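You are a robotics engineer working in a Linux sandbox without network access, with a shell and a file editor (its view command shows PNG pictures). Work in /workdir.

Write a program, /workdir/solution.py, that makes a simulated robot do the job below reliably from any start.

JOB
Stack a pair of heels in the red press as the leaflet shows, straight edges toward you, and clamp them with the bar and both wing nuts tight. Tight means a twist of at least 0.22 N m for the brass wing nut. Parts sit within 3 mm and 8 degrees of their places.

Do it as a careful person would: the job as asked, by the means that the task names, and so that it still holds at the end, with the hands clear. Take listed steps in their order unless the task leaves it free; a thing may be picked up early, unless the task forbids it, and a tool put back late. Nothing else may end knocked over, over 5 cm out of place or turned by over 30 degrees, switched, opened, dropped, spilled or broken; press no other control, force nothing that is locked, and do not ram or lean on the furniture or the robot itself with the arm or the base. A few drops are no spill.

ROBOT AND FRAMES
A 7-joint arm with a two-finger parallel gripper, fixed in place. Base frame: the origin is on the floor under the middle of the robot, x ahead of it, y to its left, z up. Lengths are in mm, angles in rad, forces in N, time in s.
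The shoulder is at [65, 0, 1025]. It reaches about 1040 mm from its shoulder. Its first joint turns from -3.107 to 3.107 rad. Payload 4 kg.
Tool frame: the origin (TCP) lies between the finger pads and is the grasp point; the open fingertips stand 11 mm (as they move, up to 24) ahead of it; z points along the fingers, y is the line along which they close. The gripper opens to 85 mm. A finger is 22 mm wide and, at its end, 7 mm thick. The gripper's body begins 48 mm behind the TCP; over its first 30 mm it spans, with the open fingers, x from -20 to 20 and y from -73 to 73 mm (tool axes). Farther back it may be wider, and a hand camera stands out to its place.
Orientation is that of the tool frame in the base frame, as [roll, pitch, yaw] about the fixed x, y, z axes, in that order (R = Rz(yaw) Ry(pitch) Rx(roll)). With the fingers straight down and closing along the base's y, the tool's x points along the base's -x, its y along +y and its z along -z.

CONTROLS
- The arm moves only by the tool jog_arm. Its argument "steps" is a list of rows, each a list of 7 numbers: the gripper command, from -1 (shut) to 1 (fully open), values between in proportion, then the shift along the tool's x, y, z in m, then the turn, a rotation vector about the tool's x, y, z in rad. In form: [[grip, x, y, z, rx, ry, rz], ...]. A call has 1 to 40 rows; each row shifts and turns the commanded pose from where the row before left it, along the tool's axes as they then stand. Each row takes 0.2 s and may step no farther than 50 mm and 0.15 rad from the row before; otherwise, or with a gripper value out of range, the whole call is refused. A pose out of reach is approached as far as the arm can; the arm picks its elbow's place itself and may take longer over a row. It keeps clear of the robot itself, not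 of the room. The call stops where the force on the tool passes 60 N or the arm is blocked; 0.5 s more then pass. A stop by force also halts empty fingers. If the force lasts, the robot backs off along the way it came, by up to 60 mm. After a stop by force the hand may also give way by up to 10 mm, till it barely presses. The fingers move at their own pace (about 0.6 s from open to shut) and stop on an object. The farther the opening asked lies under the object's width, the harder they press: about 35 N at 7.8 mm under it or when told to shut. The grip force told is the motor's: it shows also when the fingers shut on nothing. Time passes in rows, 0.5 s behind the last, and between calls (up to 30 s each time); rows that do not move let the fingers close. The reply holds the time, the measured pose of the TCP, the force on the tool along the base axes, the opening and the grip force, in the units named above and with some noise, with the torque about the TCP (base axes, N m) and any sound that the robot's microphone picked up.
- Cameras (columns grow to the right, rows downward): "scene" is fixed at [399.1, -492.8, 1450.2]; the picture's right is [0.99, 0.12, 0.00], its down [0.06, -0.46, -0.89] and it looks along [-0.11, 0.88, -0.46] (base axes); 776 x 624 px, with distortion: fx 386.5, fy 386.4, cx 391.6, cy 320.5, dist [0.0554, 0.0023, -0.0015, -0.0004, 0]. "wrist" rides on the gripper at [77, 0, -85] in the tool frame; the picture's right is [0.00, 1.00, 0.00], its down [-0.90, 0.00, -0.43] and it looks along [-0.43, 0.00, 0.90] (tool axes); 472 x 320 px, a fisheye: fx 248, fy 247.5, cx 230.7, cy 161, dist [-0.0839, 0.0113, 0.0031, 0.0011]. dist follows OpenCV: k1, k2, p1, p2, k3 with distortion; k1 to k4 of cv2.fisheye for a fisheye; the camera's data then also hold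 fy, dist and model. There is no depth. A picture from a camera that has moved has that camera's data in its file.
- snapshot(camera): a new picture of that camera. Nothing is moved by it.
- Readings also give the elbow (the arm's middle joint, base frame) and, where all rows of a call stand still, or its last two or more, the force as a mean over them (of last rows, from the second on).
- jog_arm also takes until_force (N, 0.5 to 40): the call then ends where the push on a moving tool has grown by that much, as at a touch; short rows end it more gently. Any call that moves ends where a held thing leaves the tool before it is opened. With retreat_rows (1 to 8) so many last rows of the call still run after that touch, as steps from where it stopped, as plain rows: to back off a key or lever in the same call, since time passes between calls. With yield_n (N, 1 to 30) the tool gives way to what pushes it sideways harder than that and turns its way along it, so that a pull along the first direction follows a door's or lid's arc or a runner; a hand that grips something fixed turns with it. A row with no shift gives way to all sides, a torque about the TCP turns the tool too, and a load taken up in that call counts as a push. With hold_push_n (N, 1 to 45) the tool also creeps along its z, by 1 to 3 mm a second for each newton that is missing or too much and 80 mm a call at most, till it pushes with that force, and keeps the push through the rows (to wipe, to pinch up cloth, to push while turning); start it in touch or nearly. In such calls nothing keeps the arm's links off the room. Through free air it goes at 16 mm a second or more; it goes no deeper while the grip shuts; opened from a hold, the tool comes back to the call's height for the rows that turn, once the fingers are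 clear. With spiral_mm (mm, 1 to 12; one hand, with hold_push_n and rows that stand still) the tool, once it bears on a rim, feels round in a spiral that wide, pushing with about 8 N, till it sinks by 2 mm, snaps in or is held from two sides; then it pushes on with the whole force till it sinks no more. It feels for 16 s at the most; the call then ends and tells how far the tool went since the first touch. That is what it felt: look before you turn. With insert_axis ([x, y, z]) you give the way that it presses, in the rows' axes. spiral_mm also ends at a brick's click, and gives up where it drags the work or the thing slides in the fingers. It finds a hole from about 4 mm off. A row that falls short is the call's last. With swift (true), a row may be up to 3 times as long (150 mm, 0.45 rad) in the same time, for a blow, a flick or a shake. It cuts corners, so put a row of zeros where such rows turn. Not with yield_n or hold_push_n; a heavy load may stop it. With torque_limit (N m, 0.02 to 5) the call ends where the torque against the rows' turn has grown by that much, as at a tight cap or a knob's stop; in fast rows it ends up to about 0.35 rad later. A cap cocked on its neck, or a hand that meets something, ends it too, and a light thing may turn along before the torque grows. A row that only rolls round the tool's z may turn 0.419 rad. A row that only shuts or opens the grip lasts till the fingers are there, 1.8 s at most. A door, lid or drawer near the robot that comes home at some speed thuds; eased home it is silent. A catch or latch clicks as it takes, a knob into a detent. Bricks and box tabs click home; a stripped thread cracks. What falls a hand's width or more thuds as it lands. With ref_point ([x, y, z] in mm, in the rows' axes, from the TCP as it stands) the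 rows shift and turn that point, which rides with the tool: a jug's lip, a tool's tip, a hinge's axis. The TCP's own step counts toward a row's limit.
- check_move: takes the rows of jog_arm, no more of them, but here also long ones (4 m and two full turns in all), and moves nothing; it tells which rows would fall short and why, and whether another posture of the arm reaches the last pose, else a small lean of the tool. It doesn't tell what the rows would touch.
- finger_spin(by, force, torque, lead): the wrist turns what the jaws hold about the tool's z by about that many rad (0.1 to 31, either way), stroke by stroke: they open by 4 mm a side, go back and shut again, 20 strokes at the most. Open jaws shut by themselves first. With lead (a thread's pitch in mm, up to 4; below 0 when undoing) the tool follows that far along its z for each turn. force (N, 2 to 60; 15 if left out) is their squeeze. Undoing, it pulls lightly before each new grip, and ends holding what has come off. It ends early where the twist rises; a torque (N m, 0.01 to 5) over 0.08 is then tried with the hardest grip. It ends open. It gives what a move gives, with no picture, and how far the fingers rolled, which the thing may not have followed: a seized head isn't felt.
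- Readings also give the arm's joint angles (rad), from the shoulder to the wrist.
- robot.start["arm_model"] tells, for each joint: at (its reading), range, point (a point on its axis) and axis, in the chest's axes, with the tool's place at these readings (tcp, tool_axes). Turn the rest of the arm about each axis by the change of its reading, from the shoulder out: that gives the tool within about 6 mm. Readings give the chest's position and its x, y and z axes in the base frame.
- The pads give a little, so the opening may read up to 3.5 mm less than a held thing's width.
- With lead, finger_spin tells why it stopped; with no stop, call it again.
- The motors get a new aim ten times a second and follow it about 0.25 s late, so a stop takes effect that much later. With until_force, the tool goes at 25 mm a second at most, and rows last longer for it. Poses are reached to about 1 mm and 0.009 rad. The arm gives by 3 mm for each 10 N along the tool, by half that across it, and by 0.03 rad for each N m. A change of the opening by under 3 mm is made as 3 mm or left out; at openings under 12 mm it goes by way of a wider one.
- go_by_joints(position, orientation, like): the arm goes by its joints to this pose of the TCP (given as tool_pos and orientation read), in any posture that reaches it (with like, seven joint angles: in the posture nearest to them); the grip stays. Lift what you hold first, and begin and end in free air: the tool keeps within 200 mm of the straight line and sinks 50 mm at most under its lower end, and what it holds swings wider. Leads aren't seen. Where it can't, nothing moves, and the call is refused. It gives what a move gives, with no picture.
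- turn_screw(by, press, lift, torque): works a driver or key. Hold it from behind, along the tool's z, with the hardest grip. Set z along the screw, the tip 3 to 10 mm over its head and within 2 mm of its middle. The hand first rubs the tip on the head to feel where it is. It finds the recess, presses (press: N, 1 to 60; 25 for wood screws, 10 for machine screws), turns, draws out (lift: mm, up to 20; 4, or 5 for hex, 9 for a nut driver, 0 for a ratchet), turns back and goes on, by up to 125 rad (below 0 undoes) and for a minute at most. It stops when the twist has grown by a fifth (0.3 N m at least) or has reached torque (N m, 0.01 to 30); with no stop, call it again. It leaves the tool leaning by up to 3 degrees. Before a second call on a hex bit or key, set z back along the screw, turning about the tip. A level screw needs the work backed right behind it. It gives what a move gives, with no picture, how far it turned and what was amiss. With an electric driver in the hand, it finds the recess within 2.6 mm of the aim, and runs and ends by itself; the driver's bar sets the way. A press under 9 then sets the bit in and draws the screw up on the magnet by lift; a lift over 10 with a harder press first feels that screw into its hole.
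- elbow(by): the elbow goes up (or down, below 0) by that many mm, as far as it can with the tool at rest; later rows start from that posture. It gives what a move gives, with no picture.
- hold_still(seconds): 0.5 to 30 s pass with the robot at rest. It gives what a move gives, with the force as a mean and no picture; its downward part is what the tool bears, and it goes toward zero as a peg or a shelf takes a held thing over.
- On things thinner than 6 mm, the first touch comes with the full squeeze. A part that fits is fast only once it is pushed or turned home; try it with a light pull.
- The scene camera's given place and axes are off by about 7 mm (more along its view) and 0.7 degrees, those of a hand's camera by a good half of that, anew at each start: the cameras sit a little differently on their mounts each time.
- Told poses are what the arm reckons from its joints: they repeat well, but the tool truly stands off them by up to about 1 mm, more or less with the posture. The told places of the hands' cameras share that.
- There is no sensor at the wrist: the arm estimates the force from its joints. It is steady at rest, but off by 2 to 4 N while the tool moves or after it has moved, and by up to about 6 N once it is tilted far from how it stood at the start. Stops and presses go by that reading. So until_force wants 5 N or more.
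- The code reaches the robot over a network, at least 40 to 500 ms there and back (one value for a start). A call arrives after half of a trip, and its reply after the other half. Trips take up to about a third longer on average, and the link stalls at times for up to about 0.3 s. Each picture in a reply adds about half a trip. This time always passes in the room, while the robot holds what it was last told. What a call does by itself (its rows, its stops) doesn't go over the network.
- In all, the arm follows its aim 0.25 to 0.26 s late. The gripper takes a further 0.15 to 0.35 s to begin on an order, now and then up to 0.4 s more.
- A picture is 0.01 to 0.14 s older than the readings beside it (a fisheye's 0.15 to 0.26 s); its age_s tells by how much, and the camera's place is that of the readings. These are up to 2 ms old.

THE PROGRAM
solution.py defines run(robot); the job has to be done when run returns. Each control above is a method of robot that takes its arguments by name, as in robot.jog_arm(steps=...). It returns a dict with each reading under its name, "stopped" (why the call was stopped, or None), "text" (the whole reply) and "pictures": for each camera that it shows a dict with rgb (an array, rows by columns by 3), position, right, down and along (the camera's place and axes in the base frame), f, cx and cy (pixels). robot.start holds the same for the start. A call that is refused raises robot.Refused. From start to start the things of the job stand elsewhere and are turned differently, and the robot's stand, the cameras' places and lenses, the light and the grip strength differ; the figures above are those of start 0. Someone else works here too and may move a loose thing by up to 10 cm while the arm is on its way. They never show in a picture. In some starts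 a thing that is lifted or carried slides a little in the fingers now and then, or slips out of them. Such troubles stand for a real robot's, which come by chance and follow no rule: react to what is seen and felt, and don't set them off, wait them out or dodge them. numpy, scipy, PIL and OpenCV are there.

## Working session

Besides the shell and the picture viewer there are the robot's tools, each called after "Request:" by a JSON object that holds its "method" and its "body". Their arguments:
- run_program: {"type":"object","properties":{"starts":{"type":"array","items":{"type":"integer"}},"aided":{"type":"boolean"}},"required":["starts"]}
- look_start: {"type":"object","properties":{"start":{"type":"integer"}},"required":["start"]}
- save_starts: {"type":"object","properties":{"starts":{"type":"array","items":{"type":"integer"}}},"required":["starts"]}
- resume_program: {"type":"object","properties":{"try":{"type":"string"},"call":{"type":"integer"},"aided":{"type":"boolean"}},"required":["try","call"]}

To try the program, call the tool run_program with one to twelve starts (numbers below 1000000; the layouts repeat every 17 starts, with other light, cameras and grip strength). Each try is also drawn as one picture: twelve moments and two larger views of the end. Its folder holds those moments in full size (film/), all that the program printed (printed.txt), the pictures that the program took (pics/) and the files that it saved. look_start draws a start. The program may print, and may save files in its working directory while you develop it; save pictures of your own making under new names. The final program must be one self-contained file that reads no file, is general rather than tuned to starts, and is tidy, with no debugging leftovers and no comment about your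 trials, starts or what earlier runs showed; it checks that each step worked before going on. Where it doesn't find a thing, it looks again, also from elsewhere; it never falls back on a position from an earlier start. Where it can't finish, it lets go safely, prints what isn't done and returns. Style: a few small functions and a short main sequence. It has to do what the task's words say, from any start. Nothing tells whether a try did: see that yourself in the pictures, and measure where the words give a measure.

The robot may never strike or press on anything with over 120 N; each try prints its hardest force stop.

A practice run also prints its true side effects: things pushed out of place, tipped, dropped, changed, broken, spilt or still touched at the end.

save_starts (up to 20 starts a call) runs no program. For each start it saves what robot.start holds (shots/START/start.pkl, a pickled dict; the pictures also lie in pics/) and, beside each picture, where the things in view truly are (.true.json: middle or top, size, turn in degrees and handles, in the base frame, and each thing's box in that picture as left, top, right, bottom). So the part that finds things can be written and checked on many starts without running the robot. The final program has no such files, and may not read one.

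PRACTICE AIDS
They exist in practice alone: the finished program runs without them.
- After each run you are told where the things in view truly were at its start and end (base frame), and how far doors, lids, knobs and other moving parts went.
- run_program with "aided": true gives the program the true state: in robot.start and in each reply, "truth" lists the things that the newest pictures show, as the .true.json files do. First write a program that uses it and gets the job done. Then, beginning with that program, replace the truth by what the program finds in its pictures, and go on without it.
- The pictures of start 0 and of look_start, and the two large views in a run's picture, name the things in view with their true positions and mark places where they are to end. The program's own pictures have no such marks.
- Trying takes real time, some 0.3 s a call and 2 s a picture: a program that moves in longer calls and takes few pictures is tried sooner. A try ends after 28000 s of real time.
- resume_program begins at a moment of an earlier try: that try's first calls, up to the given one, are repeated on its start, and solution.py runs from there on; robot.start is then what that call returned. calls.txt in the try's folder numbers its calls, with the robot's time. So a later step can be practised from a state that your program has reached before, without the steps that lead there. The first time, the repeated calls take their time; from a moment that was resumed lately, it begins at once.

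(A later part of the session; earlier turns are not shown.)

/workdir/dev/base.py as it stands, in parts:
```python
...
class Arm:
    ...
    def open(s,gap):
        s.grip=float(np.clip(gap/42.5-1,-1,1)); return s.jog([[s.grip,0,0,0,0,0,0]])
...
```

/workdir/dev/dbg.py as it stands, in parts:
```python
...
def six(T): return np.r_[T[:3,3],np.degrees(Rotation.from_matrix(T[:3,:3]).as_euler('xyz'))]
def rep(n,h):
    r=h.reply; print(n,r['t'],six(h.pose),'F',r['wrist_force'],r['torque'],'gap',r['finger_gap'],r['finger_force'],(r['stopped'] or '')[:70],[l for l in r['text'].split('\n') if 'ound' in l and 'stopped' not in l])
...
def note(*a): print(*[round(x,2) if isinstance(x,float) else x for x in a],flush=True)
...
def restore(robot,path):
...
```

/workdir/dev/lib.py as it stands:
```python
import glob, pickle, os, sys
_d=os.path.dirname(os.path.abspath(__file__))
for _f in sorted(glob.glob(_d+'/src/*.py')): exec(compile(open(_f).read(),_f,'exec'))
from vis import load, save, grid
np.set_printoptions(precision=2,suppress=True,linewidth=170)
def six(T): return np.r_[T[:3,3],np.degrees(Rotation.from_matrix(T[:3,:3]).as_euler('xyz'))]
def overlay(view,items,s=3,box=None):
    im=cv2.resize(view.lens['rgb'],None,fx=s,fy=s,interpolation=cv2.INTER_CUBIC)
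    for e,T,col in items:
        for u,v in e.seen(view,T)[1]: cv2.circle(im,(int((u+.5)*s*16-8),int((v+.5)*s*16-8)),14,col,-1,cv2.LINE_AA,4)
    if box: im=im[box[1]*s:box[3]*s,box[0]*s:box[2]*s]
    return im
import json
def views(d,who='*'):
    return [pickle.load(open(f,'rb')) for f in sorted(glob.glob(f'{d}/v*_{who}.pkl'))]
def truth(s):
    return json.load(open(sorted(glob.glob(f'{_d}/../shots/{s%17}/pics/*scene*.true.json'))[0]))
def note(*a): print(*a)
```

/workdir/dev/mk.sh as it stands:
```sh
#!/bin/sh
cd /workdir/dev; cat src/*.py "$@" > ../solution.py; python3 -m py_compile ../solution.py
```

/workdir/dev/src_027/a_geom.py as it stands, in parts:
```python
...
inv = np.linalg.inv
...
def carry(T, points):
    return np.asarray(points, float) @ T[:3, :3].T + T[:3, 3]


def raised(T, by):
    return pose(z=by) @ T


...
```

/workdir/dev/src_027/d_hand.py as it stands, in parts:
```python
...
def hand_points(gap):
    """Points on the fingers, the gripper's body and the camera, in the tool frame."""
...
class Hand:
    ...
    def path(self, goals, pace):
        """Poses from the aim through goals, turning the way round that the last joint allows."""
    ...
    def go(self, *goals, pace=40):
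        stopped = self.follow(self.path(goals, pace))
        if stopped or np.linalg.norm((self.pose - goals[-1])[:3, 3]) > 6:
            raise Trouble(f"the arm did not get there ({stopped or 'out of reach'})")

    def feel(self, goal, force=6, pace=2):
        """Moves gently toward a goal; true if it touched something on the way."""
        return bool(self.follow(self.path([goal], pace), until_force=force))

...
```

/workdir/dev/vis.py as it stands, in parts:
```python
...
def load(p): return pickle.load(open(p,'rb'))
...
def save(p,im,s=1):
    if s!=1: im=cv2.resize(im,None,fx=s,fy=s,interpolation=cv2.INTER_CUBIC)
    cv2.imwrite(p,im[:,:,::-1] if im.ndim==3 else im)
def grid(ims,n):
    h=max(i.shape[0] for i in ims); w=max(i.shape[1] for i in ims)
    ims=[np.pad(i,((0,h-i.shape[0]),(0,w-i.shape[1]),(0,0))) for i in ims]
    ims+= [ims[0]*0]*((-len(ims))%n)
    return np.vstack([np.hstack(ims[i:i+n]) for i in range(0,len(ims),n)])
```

Request:
{"method": "resume_program", "body": {"try": "031_start11", "call": 330}}

```text
start 11: the program ran to its end; ended at 540 s after 2 calls; force stops 0; side effects: heel nut0 is still touched; picture: runs/032_start11/film.png
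truly, at the start (base frame, mm): cream heel lift middle [254.0, 713.0, 744.0], turned -106.0 degrees; cream heel lift middle [446.0, 181.0, 744.0], turned 146.0 degrees; orange heel lift middle [516.0, 307.0, 744.0], turned 53.0 degrees; orange heel lift middle [69.0, 602.0, 744.0], turned 3.0 degrees; brown heel lift middle [149.0, 487.0, 744.0], turned 48.0 degrees; brown heel lift middle [554.0, 213.0, 744.0], turned 55.0 degrees; black top piece middle [512.0, 456.0, 744.0], turned 54.0 degrees; black top piece middle [102.0, 757.0, 744.0], turned -36.0 degrees; press bar middle [310.0, 312.0, 746.0], turned 126.0 degrees; brass wing nut middle [226.0, 612.0, 748.0], turned -172.0 degrees; brass wing nut middle [357.0, 547.0, 748.0], turned -3.0 degrees
truly, at the end (base frame, mm): cream heel lift middle [391.0, 415.0, 756.0], turned -45.0 degrees; cream heel lift middle [337.0, 470.0, 756.0], turned -45.0 degrees; orange heel lift middle [392.0, 414.0, 764.0], turned -45.0 degrees; orange heel lift middle [336.0, 470.0, 764.0], turned -45.0 degrees; brown heel lift middle [336.0, 470.0, 772.0], turned -45.0 degrees; brown heel lift middle [391.0, 414.0, 772.0], turned -45.0 degrees; black top piece middle [335.0, 469.0, 780.0], turned -45.0 degrees; black top piece middle [390.0, 413.0, 780.0], turned -45.0 degrees; press bar middle [363.0, 440.0, 790.0], turned -45.0 degrees; brass wing nut middle [295.0, 508.0, 814.0], turned -156.0 degrees; brass wing nut middle [357.0, 547.0, 748.0], turned -3.0 degrees; heel leaflet middle [556.0, 634.0, 873.0], turned -45.0 degrees; red lasting pin middle [-14.0, 761.0, 764.0], turned -45.0 degrees; red lasting pin middle [-39.0, 736.0, 764.0], turned -45.0 degrees; steel shank middle [9.0, 829.0, 762.0], turned -45.0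 degrees; red lasting pin middle [-37.0, 783.0, 764.0], turned -45.0 degrees
t: 536.0
tool_pos: [296.0, 508.8, 829.8]
orientation: [3.135, -0.005, 0.352]
wrist_force: [1.1, -2.5, 7.4]
torque: [-0.3, 0.23, 0.22]
finger_gap: 16.8
finger_force: 30.8
joint angles: [1.21, 0.801, 0.129, 1.375, -0.101, 0.974, -0.709]
elbow: [171.7, 280.9, 1317.1]
joints allow a turn about the tool's z of: [2.967, -4.538]
chest position: [-0.1, -0.2, 1024.9]
chest axes: [[1.0, 0.0, 0.0001], [0.0, 1.0, 0.0002], [-0.0001, -0.0002, 1.0]]
rest 537.2 [296.   508.8  829.8  179.62  -0.29  20.17] F [1.0, -2.6, 7.7] [-0.29, 0.2, 0.22] gap 16.8 30.8  []
pull 539.9 [296.   508.8  829.9  179.62  -0.29  20.17] F [3.2, 3.0, -11.8] [-0.1, 0.15, 0.19] gap 16.8 30.5  []
t: 539.9
tool_pos: [296.0, 508.8, 829.9]
orientation: [3.135, -0.005, 0.352]
wrist_force: [3.2, 3.0, -11.8]
torque: [-0.1, 0.15, 0.19]
finger_gap: 16.8
finger_force: 30.5
joint angles: [1.21, 0.799, 0.129, 1.375, -0.101, 0.972, -0.71]
elbow: [171.7, 280.9, 1317.1]
joints allow a turn about the tool's z of: [2.967, -4.538]
chest position: [0.1, 0.2, 1024.9]
chest axes: [[1.0, 0.0, -0.0001], [0.0, 1.0, -0.0002], [0.0001, 0.0002, 1.0]]
```

```bash
cd /workdir/dev && cat > e23.py <<'E'

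def run(robot):
    hand,bench=restore(robot,'031_start15/state_step0')
    hand.aim=hand.pose; hand.opening=69
    note(six(bench.press), six(hand.mount), hand.offset)
    def r(n): rep(n,hand); note('   z', carry(inv(bench.frame) @ hand.pose, hand_points(hand.gap))[:, 2].min(), hand.reply['joint angles'])
    r('start')
    top=hand.aim
    for force,pace in ((6,3),(6,3),(6,1.5),(8,3),(10,3)):
        hand.feel(raised(top,-34),force=force,pace=pace); r(f'feel {force} {pace}')
        hand.go(top); r('up')
    hand.feel(raised(top,-34),force=6,pace=3); r('a')
    hand.feel(raised(top,-34),force=6,pace=3); r('b')
    hand.feel(raised(top,-34),force=6,pace=3); r('c')
    hand.go(top); r('up')
E
./mk.sh dbg.py e23.py
```

```text
(no output)
```

Request:
{"method": "resume_program", "body": {"try": "031_start15", "call": 54}}

```text
start 15: the program ran to its end; ended at 114 s after 14 calls; force stops 0; side effects: none; picture: runs/033_start15/film.png
truly, at the start (base frame, mm): cream heel lift middle [324.0, 635.0, 744.0], turned -155.0 degrees; cream heel lift middle [463.0, 201.0, 744.0], turned -143.0 degrees; orange heel lift middle [510.0, 314.0, 744.0], turned -103.0 degrees; orange heel lift middle [230.0, 593.0, 744.0], turned -31.0 degrees; brown heel lift middle [273.0, 717.0, 744.0], turned 96.0 degrees; brown heel lift middle [524.0, 469.0, 744.0], turned -29.0 degrees; black top piece middle [613.0, 369.0, 744.0], turned 174.0 degrees; black top piece middle [361.0, 788.0, 744.0], turned -144.0 degrees; press bar middle [311.0, 351.0, 746.0], turned -28.0 degrees; brass wing nut middle [294.0, 490.0, 748.0], turned 144.0 degrees; brass wing nut middle [567.0, 255.0, 748.0], turned 88.0 degrees; red lasting pin middle [-4.0, 771.0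, 764.0], turned -45.0 degrees; red lasting pin middle [-26.0, 794.0, 764.0], turned -45.0 degrees; red lasting pin middle [21.0, 796.0, 764.0], turned -45.0 degrees; red lasting pin middle [-2.0, 819.0, 764.0], turned -45.0 degrees; red lasting pin middle [-49.0, 817.0, 764.0], turned -45.0 degrees
truly, at the end (base frame, mm): cream heel lift middle [324.0, 635.0, 744.0], turned -155.0 degrees; cream heel lift middle [463.0, 201.0, 744.0], turned -143.0 degrees; orange heel lift middle [510.0, 314.0, 744.0], turned -103.0 degrees; orange heel lift middle [230.0, 593.0, 744.0], turned -31.0 degrees; brown heel lift middle [273.0, 717.0, 744.0], turned 96.0 degrees; brown heel lift middle [524.0, 469.0, 744.0], turned -29.0 degrees; black top piece middle [613.0, 369.0, 744.0], turned 174.0 degrees; black top piece middle [361.0, 788.0, 744.0], turned -144.0 degrees; press bar middle [311.0, 351.0, 746.0], turned -28.0 degrees; brass wing nut middle [294.0, 490.0, 748.0], turned 144.0 degrees; brass wing nut middle [567.0, 255.0, 748.0], turned 88.0 degrees; heel leaflet middle [597.0, 631.0, 873.0], turned -42.0 degrees; red lasting pin middle [21.0, 796.0, 764.0], turned -45.0 degrees; red lasting pin middle [-4.0, 771.0, 764.0], turned -45.0 degrees; steel shank middle [44.0, 865.0, 762.0], turned -45.0 degrees; red lasting pin middle [-2.0, 819.0, 764.0], turned -45.0 degrees
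 on the tool changed by as much as was aske []
   z 10.42 [1.166, 1.196, -0.023, 0.705, 0.023, 1.243, -0.745]
up 95.4 [ 326.8   635.4   782.2  -179.68   -0.4    24.98] F [-1.7, 0.6, 0.7] [-0.02, -0.18, 0.06] gap 69.3 0.1  []
   z 24.46 [1.164, 1.171, -0.024, 0.714, 0.023, 1.248, -0.745]
feel 6 1.5 99.0 [ 326.6   636.2   767.5  -179.79   -0.29   24.98] F [-0.7, 0.9, 2.8] [-0.05, -0.04, 0.15] gap 69.3 0.1 stopped in row 14: the force on the tool changed by as much as was ask []
   z 9.86 [1.166, 1.192, -0.023, 0.716, 0.023, 1.229, -0.745]
up 100.0 [ 327.1   634.4   782.6  -179.62    0.17   25.32] F [-1.3, 0.5, 0.4] [-0.06, -0.21, 0.05] gap 69.3 0.1  []
   z 24.86 [1.159, 1.175, -0.028, 0.705, 0.021, 1.26, -0.735]
feel 8 3 102.5 [ 326.4   634.    768.3  -179.79    0.23   25.32] F [-2.2, -0.9, 3.4] [-0.01, -0.23, 0.11] gap 69.3 0.6 stopped in row 8: the force on the tool changed by as much as was aske []
   z 10.67 [1.161, 1.192, -0.026, 0.714, 0.021, 1.237, -0.737]
up 103.7 [ 326.1   635.6   781.6  -179.51   -0.23   24.81] F [-1.4, -0.6, 1.0] [0.05, -0.19, 0.1] gap 69.3 0.0  []
   z 23.76 [1.162, 1.171, -0.024, 0.716, 0.019, 1.246, -0.745]
feel 10 3 106.6 [ 325.2   636.7   762.8  -179.62   -0.23   24.81] F [-1.8, -1.9, 4.1] [0.28, -0.14, 0.09] gap 69.3 0.8 stopped in row 11: the force on the tool changed by as much as was ask []
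   z 5.05 [1.166, 1.197, -0.023, 0.717, 0.021, 1.22, -0.749]
up 107.8 [ 327.8   634.8   782.7  -179.62    0.     25.1 ] F [1.1, -0.7, 1.2] [0.14, 0.17, 0.13] gap 69.3 0.1  []
   z 24.99 [1.159, 1.175, -0.026, 0.705, 0.021, 1.258, -0.737]
a 110.1 [ 326.6   634.5   768.3  -179.79    0.11   25.21] F [0.1, -0.2, 3.5] [-0.04, 0.18, 0.04] gap 69.3 0.9 stopped in row 8: the force on the tool changed by as much as was aske []
   z 10.69 [1.162, 1.192, -0.024, 0.712, 0.021, 1.236, -0.74]
b 111.6 [ 326.5   634.8   768.3  -179.79    0.11   25.21] F [0.5, 0.1, 2.8] [-0.06, 0.2, 0.06] gap 69.3 0.3 stopped in row 3: the force on the tool changed by as much as was aske []
   z 10.69 [1.162, 1.192, -0.024, 0.712, 0.021, 1.236, -0.74]
c 113.1 [ 327.    634.6   768.4  -179.79    0.11   25.1 ] F [0.3, -0.1, 3.3] [-0.03, 0.19, 0.04] gap 69.3 0.1 stopped in row 3: the force on the tool changed by as much as was aske []
   z 10.79 [1.162, 1.192, -0.024, 0.71, 0.021, 1.236, -0.738]
up 114.3 [ 325.8   634.9   781.7  -179.56    0.     25.21] F [-0.3, -0.9, 1.7] [0.06, 0.05, 0.02] gap 69.3 0.1  []
   z 23.95 [1.162, 1.175, -0.026, 0.707, 0.019, 1.257, -0.738]
```

```bash
cd /workdir/runs; ls 031_start15 | head -40 | tr '\n' ' '; head -c 900 033_start15/printed.txt; python3 - <<'E'
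import cv2,pickle,glob,numpy as np
fs=sorted(glob.glob('031_start15/v0*_look_again.pkl'))[:1]+sorted(glob.glob('031_start15/v0*_close_in.pkl'))[:1]
ims=[cv2.resize(pickle.load(open(f,'rb'))['pic']['rgb'],None,fx=1.6,fy=1.6,interpolation=cv2.INTER_CUBIC) for f in fs]
cv2.imwrite('/tmp/o.png',np.hstack(ims)[:,:,::-1])
E
```

```text
calls.txt film film.png pics printed.txt solution.py state_step0.pkl state_trouble107.pkl state_trouble133.pkl state_trouble159.pkl state_trouble185.pkl state_trouble211.pkl state_trouble237.pkl state_trouble55.pkl state_trouble81.pkl v001_find_press.pkl v002_calibrate.pkl v003_calibrate.pkl v004_calibrate.pkl v005_calibrate.pkl v006_calibrate.pkl v007_calibrate.pkl v008_calibrate.pkl v009_calibrate.pkl v010_calibrate.pkl v011_survey.pkl v012_survey.pkl v013_survey.pkl v014_survey.pkl v015_close_in.pkl v016_look_again.pkl v017_survey.pkl v018_survey.pkl v019_survey.pkl v020_survey.pkl v021_close_in.pkl v022_look_again.pkl v023_survey.pkl v024_survey.pkl v025_survey.pkl [398.45 475.89 753.05   0.     0.   -45.02] [ 0.77 -0.21 -3.25  0.14 -0.19  0.16] [ 0.1  1.2 -1.6]
start 88.3 [ 326.1   635.4   782.4  -179.79    0.     25.04] F [-0.7, -0.4, 1.4] [0.03, -0.13, 0.02] gap 65.1 0.1  []
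   z 23.69 [1.164, 1.178, -0.026, 0.698, 0.023, 1.264, -0.744]
feel 6 3 90.8 [ 325.3   636.    767.2  -179.91    0.11   25.04] F [-1.2, 0.5, 3.0] [-0.05, -0.21, 0.1] gap 69.3 0.0 stopped in row 8: the force on the tool changed by as much as was aske []
   z 9.68 [1.166, 1.197, -0.024, 0.703, 0.023, 1.241, -0.745]
up 91.8 [ 326.2   633.7   781.5  -179.91    0.11   25.04] F [-1.9, -1.1, 1.6] [0.2, -0.3, 0.06] gap 69.3 0.0  []
   z 23.98 [1.162, 1.176, -0.026, 0.705, 0.021, 1.26, -0.744]
feel 6 3 94.3 [ 325.7   634.7   767.9  -179.97    0.11   24.98] F [-2.2, -1.1, 2.2] [0.06, -0.19, 0.01] gap 69.3 0.9 stopped in row 9: the force on the tool changed by as much as was aske []
  
```

View /tmp/o.png

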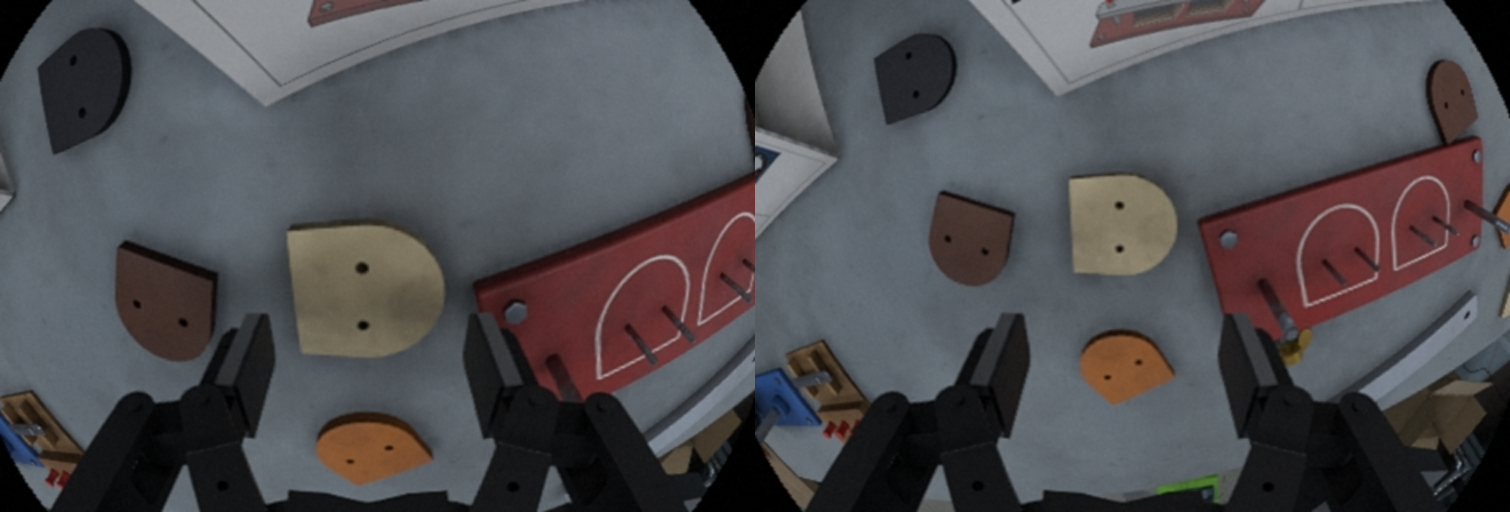

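View /workdir/runs/033_start15/film.png

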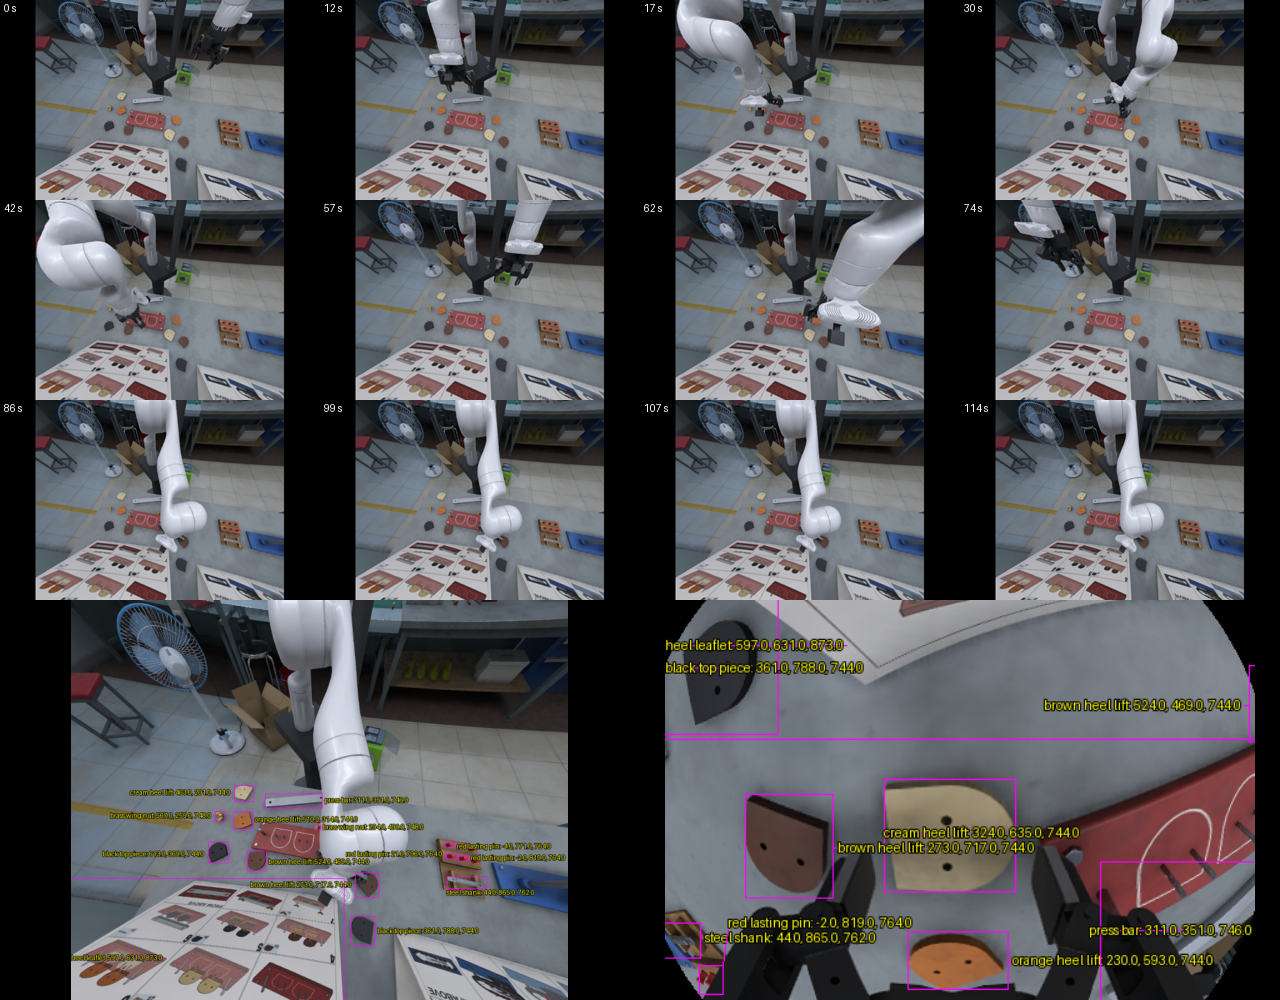

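```bash
cd /workdir/runs; for s in 9 10 11 12 13 14 16; do echo "== $s"; grep -n -E "^(stack|start_nut|run_down|tighten|survey) \(|not there|not workable|rolled on|nudge|spiral" 031_start$s/printed.txt | cut -c1-150 | head -12; done; sed -n 1,40p 031_start14/printed.txt | cut -c1-170 | grep -v -E "^ load|^ line_up"
```

```text
== 9
4:not there cream
116:start_nut (1,): the nut part is not in the fingers
119:not workable nut [-154.74   12.08    7.21   87.89  -21.41   53.11]
123:start_nut (1,): the nut part is not in the fingers
125:nudge nut [-152.86    9.49    8.49   90.27   -1.47   53.99] [-144.51  -30.6    26.45  180.      0.     -0.11] [-144.4    24.4    26.45]
148:start_nut (1,): the arm did not get there (stopped in row 3: the force on the tool passed its limit at 60 N (the readings are from after the stop)
150:start_nut (1,): the arm did not get there (stopped in row 4: the held thing left the tool; the commanded pose is now the measured one)
155:start_nut (1,): the arm did not get there (stopped in row 15: the held thing left the tool; the commanded pose is now the measured one)
160:start_nut (1,): the arm did not get there (stopped in row 6: the held thing left the tool; the commanded pose is now the measured one)
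163:not workable nut [ 93.26   4.79  49.66  -0.98  -3.21 116.42]
167:start_nut (1,): the arm did not get there (stopped in row 4: the held thing left the tool; the commanded pose is now the measured one)
170:not there nut
== 10
== 11
98:start_nut (-1,): the arm did not get there (stopped in row 3: the held thing left the tool; the commanded pose is now the measured one)
101:not there nut
103:not workable nut [-93.68   5.03  50.22  -1.29  -3.6   64.12]
105:not there nut
106:start_nut (-1,): no nut part was found that can be taken
109:not there nut
111:not workable nut [-94.28   3.8   53.65  -0.89  -4.24  64.19]
113:not there nut
114:start_nut (-1,): no nut part was found that can be taken
117:not there nut
119:not workable nut [-93.45   5.62  50.19  -1.21  -6.04  64.32]
121:not there nut
== 12
53:not there brown
== 13
53:not workable brown [-30.2  110.59  -0.4    0.     0.    76.65]
== 14
5:stack ('cream', -1): the arm did not get there (stopped in row 24: the held thing left the tool; the commanded pose is now the measured one)
28:stack ('orange', -1): the arm did not get there (stopped in row 19: the held thing left the tool; the commanded pose is now the measured one)
97:start_nut (-1,): the fingers did not come down beside the nut part
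101:start_nut (-1,): the fingers did not come down beside the nut part
105:start_nut (-1,): the fingers did not come down beside the nut part
137:start_nut (1,): the fingers did not come down beside the nut part
139:nudge nut [-76.42 -76.41   8.21  83.74  23.85 139.67] [-51.88 -50.04  38.2  180.     0.   134.99] [-90.78 -88.93  38.2 ]
== 16
87:not workable nut [138.47   6.17   7.55  88.39 -10.16  52.08]
108:start_nut (1,): the fingers did not come down beside the nut part
[('cream', 314, -63), ('cream', -319, 10), ('orange', 170, -76), ('orange', -177, -80), ('brown', -102, 84), ('brown', 169, 127), ('black', 271, 102), ('black', -247, 131
KEEP step0 46 68.8
near cream 0.97 [ 0.43  0.27 -0.02  0.    0.    0.17]
took cream level -0.79 gap 59.2 59.0 at [314. -63.  -0.   0.   0. -71.] 86.0
stack ('cream', -1): the arm did not get there (stopped in row 24: the held thing left the tool; the commanded pose is now the measured one)
KEEP trouble58 58 91.6
shift cream yaw 1.57 w 60.0 lean 0 [ 37.12 -90.21] [210.   5.] -0.0
near cream 0.99 [-0.09 -0.3   0.86  1.54 -0.11 -0.46]
took cream level 0.0 gap 60.1 60.0 at [  38.  -91.    7.   11.   -3. -163.] 138.8
near cream 0.96 [ 0.15 -0.08  0.03  0.    0.    0.08]
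took cream level -0.31 gap 58.8 59.0 at [ 208.    7.   -0.   -0.   -0. -162.] 164.2
down cream -1 [-0.33  0.26 -0.01 -0.15 -0.16  0.13] [-2.5, 0.4, 0.8] 182.9
KEEP step1 111 185.3
near cream 0.96 [-0.15 -0.27 -0.03  0.    0.   -0.13]
took cream level -0.73 gap 58.8 59.0 at [-319.   10.   -0.    0.    0.  131.] 203.1
down cream 1 [-0.57  0.32  0.11  0.29  0.28  0.1 ] [-1.3, -1.6, 2.3] 220.6
KEEP step2 132 222.9
near orange 0.99 [-0.1  -0.31 -0.08  0.    0.   -0.11]
took orange level -0.42 gap 57.1 57.5 at [171. -77.  -0.   0.   0. 139.] 239.4
stack ('orange', -1): the arm did not get there (stopped in row 19: the held thing left the tool; the commanded pose is now the measured one)
KEEP trouble144 144 244.0
near orange 0.99 [ 0.01  0.24 -0.08  0.    0.    0.14]
took orange level -0.5 gap 57.1 57.5 at [ 168.  -72.   -0.    0.    0. -115.] 287.8
down orange -1 [-0.07  0.57  0.09  0.14  0.17  0.43] [-2.8, -0.6, 2.2] 303.8
KEEP step3 182 306.0
near orange 0.97 [-0.56 -0.19 -0.04  0.    0.   -0.03]
took orange level -0.4 gap 57.5 57.5 at [-177.  -80.   -0.    0.    0.  166.] 322.5
```

```bash
cd /workdir/runs; sed -n 112,135p 031_start9/printed.txt | cut -c1-170; echo; sed -n 92,112p 031_start14/printed.txt | cut -c1-170;  echo; sed -n 80,92p 031_start16/printed.txt | cut -c1-170; ls 031_start9 031_start14 | grep -E "v(0[6-9]|1[0-2])" | tr '\n' ' '; cat ../dev/sheet.py
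```

```text
KEEP step11 413 676.2
shift nut yaw 3.14 w 20 lean 1.0 [-147.17   10.93] [-210.  -65.] 2.62
near nut 0.97 [ 0.2   0.19 -0.23  0.25  0.05  5.09]
took nut level -0.73 gap 10.1 20 at [-155.   18.    8.   90.    2.   52.] 697.7
start_nut (1,): the nut part is not in the fingers
KEEP trouble425 425 699.3
shift nut yaw 4.71 w 38 lean -0.3 [-147.59    5.98] [-180.  -30.] 0.52
not workable nut [-154.74   12.08    7.21   87.89  -21.41   53.11]
shift nut yaw 3.14 w 20 lean 1.0 [-146.83    5.97] [-210.  -65.] 2.62
near nut 0.94 [-0.72 -0.38  0.18 -0.67  1.31 33.17]
took nut level -0.59 gap 10.1 20 at [-155.   12.    9.   90.  -25.   52.] 762.8
start_nut (1,): the nut part is not in the fingers
KEEP trouble457 457 764.0
nudge nut [-152.86    9.49    8.49   90.27   -1.47   53.99] [-144.51  -30.6    26.45  180.      0.     -0.11] [-144.4    24.4    26.45]
shift nut yaw 4.71 w 38 lean 0 [-144.53   49.9 ] [-180.  -30.] -2.62
near nut 0.98 [-0.31  0.37  0.09  4.65  0.66 -4.13]
near nut 0.87 [-0.14  0.14  0.06  0.    1.52  3.07]
took nut level 0.11 gap 37.9 38 at [-151.   57.    7.   89.  -20.   45.] 856.7
near nut 0.85 [-0.21 -0.4  -0.57 -1.38  0.17 -0.75]
near nut 0.85 [-0.92  0.19 -0.24  0.11 -0.82 -1.85]
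took nut level 0.12 gap 37.9 38 at [-168.  -33.    7.   90.  -19. -110.] 892.6
stand [  -0. -135.] 3.14 [-0.06 -0.94  1.52 20.97 -3.79 96.77] 907.1
near nut 0.81 [ 0.87 -0.26 -0.01  0.    0.   -0.89]
took nut level -0.02 gap 16.8 17.0 at [  -2. -135.    1.    2.    8.   96.] 930.6

 line_up off [ 0.45 -0.35 25.56 -0.12  0.38  0.07] lag [0.59 0.56]
down bar -1 [ 0.27 -0.43 -0.48 -0.12 -0.02 -0.05] [0.8, 0.8, -1.9] 552.2
KEEP step9 333 554.4
shift nut yaw 0 w 20 lean 0.55 [-69.97 -69.36] [ -60. -100.] 0.52
near nut 0.96 [  0.84  -0.44  -0.15   0.35  -0.15 -25.35]
start_nut (-1,): the fingers did not come down beside the nut part
KEEP trouble342 342 572.1
shift nut yaw 0 w 20 lean 0.55 [-69.32 -69.86] [ -60. -100.] 0.52
near nut 0.96 [-0.03 -0.28 -0.   -2.57  0.32  8.01]
start_nut (-1,): the fingers did not come down beside the nut part
KEEP trouble368 368 628.4
shift nut yaw 0 w 20 lean 0.55 [-70.09 -69.15] [ -60. -100.] 0.52
near nut 0.96 [-0.07  0.12 -0.32 -0.36  0.3  -0.49]
start_nut (-1,): the fingers did not come down beside the nut part
KEEP trouble394 394 684.1
shift nut yaw 4.71 w 38 lean 0 [ 204.88 -154.73] [ 210. -170.] -3.14
near nut 0.83 [-0.06  0.17  0.29  2.05  1.35  4.3 ]
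near nut 0.72 [ 0.12  0.22 -0.24  0.11 -1.21 -2.54]
took nut level -0.88 gap 38.0 38 at [ 206. -145.    9.   90.    0.   -7.] 744.6
near nut 0.76 [-0.2   0.29  0.38  0.97  1.62 -4.71]
near nut 0.83 [ 0.02 -0.4  -0.18 -0.58 -0.96  2.88]

took bar level -0.18 gap 33.9 34 at [  24. -127.   -0.    0.    0.  149.] 464.9
 load 0.75 0.79 [ 0.57 -0.01 -0.21] [ 0.5   0.01 -0.84  0.03 -0.18 -0.05]
 line_up off [-0.12 -0.07 34.05  0.14 -0.41 -0.16] lag [ 0.69 -0.23]
 load 0.71 0.79 [ 0.43  0.02 -0.15] [ 0.38  0.07 -1.31  0.04 -0.09 -0.06]
 line_up off [-0.12 -0.02 26.02 -0.01  0.03 -0.15] lag [ 0.68 -0.18]
down bar -1 [ 0.   -0.01  0.36  0.04 -0.26 -0.21] [0.2, 0.2, -1.5] 483.4
KEEP step9 276 485.8
not workable nut [138.47   6.17   7.55  88.39 -10.16  52.08]
near nut 0.86 [ 0.05  0.18  0.04 -0.16  0.47 -2.16]
near nut 0.65 [-0.42  0.16  0.52  0.1   1.24 -0.62]
took nut level -0.65 gap 38.1 38 at [-175.   10.    9.   90.    2.  146.] 522.7
stand [-150. -135.] 3.14 [-0.37  0.48  3.85 21.49  1.55 89.3 ] 533.3
near nut 0.83 [-0.01  0.38 -0.02  0.    0.   -0.49]
v060_close_in.pkl v061_look_again.pkl v062_line_up.pkl v063_line_up.pkl v064_line_up.pkl v065_line_up.pkl v066_close_in.pkl v067_look_again.pkl v068_line_up.pkl v069_line_up.pkl v070_close_in.pkl v071_look_again.pkl v072_survey.pkl v073_survey.pkl v074_survey.pkl v075_survey.pkl v076_close_in.pkl v077_look_again.pkl v078_survey.pkl v079_survey.pkl v080_survey.pkl v081_survey.pkl v082_close_in.pkl v083_look_again.pkl v084_survey.pkl v085_survey.pkl v086_survey.pkl v087_survey.pkl v088_close_in.pkl v089_look_again.pkl v090_look_again.pkl v091_close_in.pkl v092_look_again.pkl v093_look_again.pkl v094_close_in.pkl v095_look_again.pkl v096_line_up.pkl v097_line_up.pkl v098_line_up.pkl v099_line_up.pkl v100_line_up.pkl v101_see_nut.pkl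 v102_see_nut.pkl v103_close_in.pkl v104_look_again.pkl v105_survey.pkl v106_survey.pkl v107_survey.pkl v108_survey.pkl v109_survey.pkl v110_survey.pkl v111_survey.pkl v112_survey.pkl v113_close_in.pkl v114_look_again.pkl v115_line_up.pkl v116_line_up.pkl v117_see_nut.pkl v118_see_nut.pkl v119_see_nut.pkl v120_see_nut.pkl v121_see_nut.pkl v122_see_nut.pkl v060_line_up.pkl v061_line_up.pkl v062_close_in.pkl v063_look_again.pkl v064_look_again.pkl v065_close_in.pkl v066_look_again.pkl v067_look_again.pkl v068_close_in.pkl v069_look_again.pkl v070_line_up.pkl v071_line_up.pkl v072_see_nut.pkl v073_see_nut.pkl v074_close_in.pkl v075_look_again.pkl v076_survey.pkl v077_survey.pkl v078_survey.pkl v079_survey.pkl v080_close_in.pkl v081_close_in.pkl v082_look_again.pkl v083_survey.pkl v084_survey.pkl v085_survey.pkl v086_survey.pkl v087_survey.pkl v088_survey.pkl v089_survey.pkl v090_survey.pkl v091_close_in.pkl v092_look_again.pkl v093_look_again.pkl v094_close_in.pkl v095_look_again.pkl v096_look_again.pkl v097_close_in.pkl v098_look_again.pkl v099_line_up.pkl v100_line_up.pkl v101_line_up.pkl v102_line_up.pkl v103_survey.pkl v104_survey.pkl v105_survey.pkl v106_survey.pkl v107_close_in.pkl v108_look_again.pkl v109_survey.pkl v110_survey.pkl v111_survey.pkl v112_survey.pkl v113_close_in.pkl v114_look_again.pkl v115_survey.pkl v116_survey.pkl v117_survey.pkl v118_survey.pkl v119_close_in.pkl v120_close_in.pkl v121_look_again.pkl v122_survey.pkl v123_survey.pkl v124_survey.pkl v125_survey.pkl v126_close_in.pkl v127_close_in.pkl v128_look_again.pkl from lib import *
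d=sys.argv[1]; fs=[]
for a in sys.argv[2:]: fs+=sorted(glob.glob(f'../runs/{d}/v{a}*.pkl'))
ims=[]
for f in fs:
    im=cv2.resize(load(f)['pic']['rgb'],None,fx=1.5,fy=1.5,interpolation=cv2.INTER_CUBIC)
    cv2.putText(im,os.path.basename(f)[:-4],(5,20),0,.6,(255,255,0),2); ims.append(im)
save('/tmp/a.png',grid(ims,2))
```

```bash
cd /workdir/dev; python3 - <<'E'
from lib import *
ims=[]
for r,n in (('031_start9','071'),('031_start9','070'),('031_start14','075'),('031_start14','074')):
    f=glob.glob(f'../runs/{r}/v{n}*.pkl')[0]
    im=load(f)['pic']['rgb'][40:290,80:390]
    im=cv2.resize(im,None,fx=2,fy=2,interpolation=cv2.INTER_CUBIC); cv2.putText(im,r+os.path.basename(f)[:-4],(5,20),0,.6,(255,255,0),2); ims.append(im)
save('/tmp/a.png',grid(ims,2))
E
```

```text
(no output)
```

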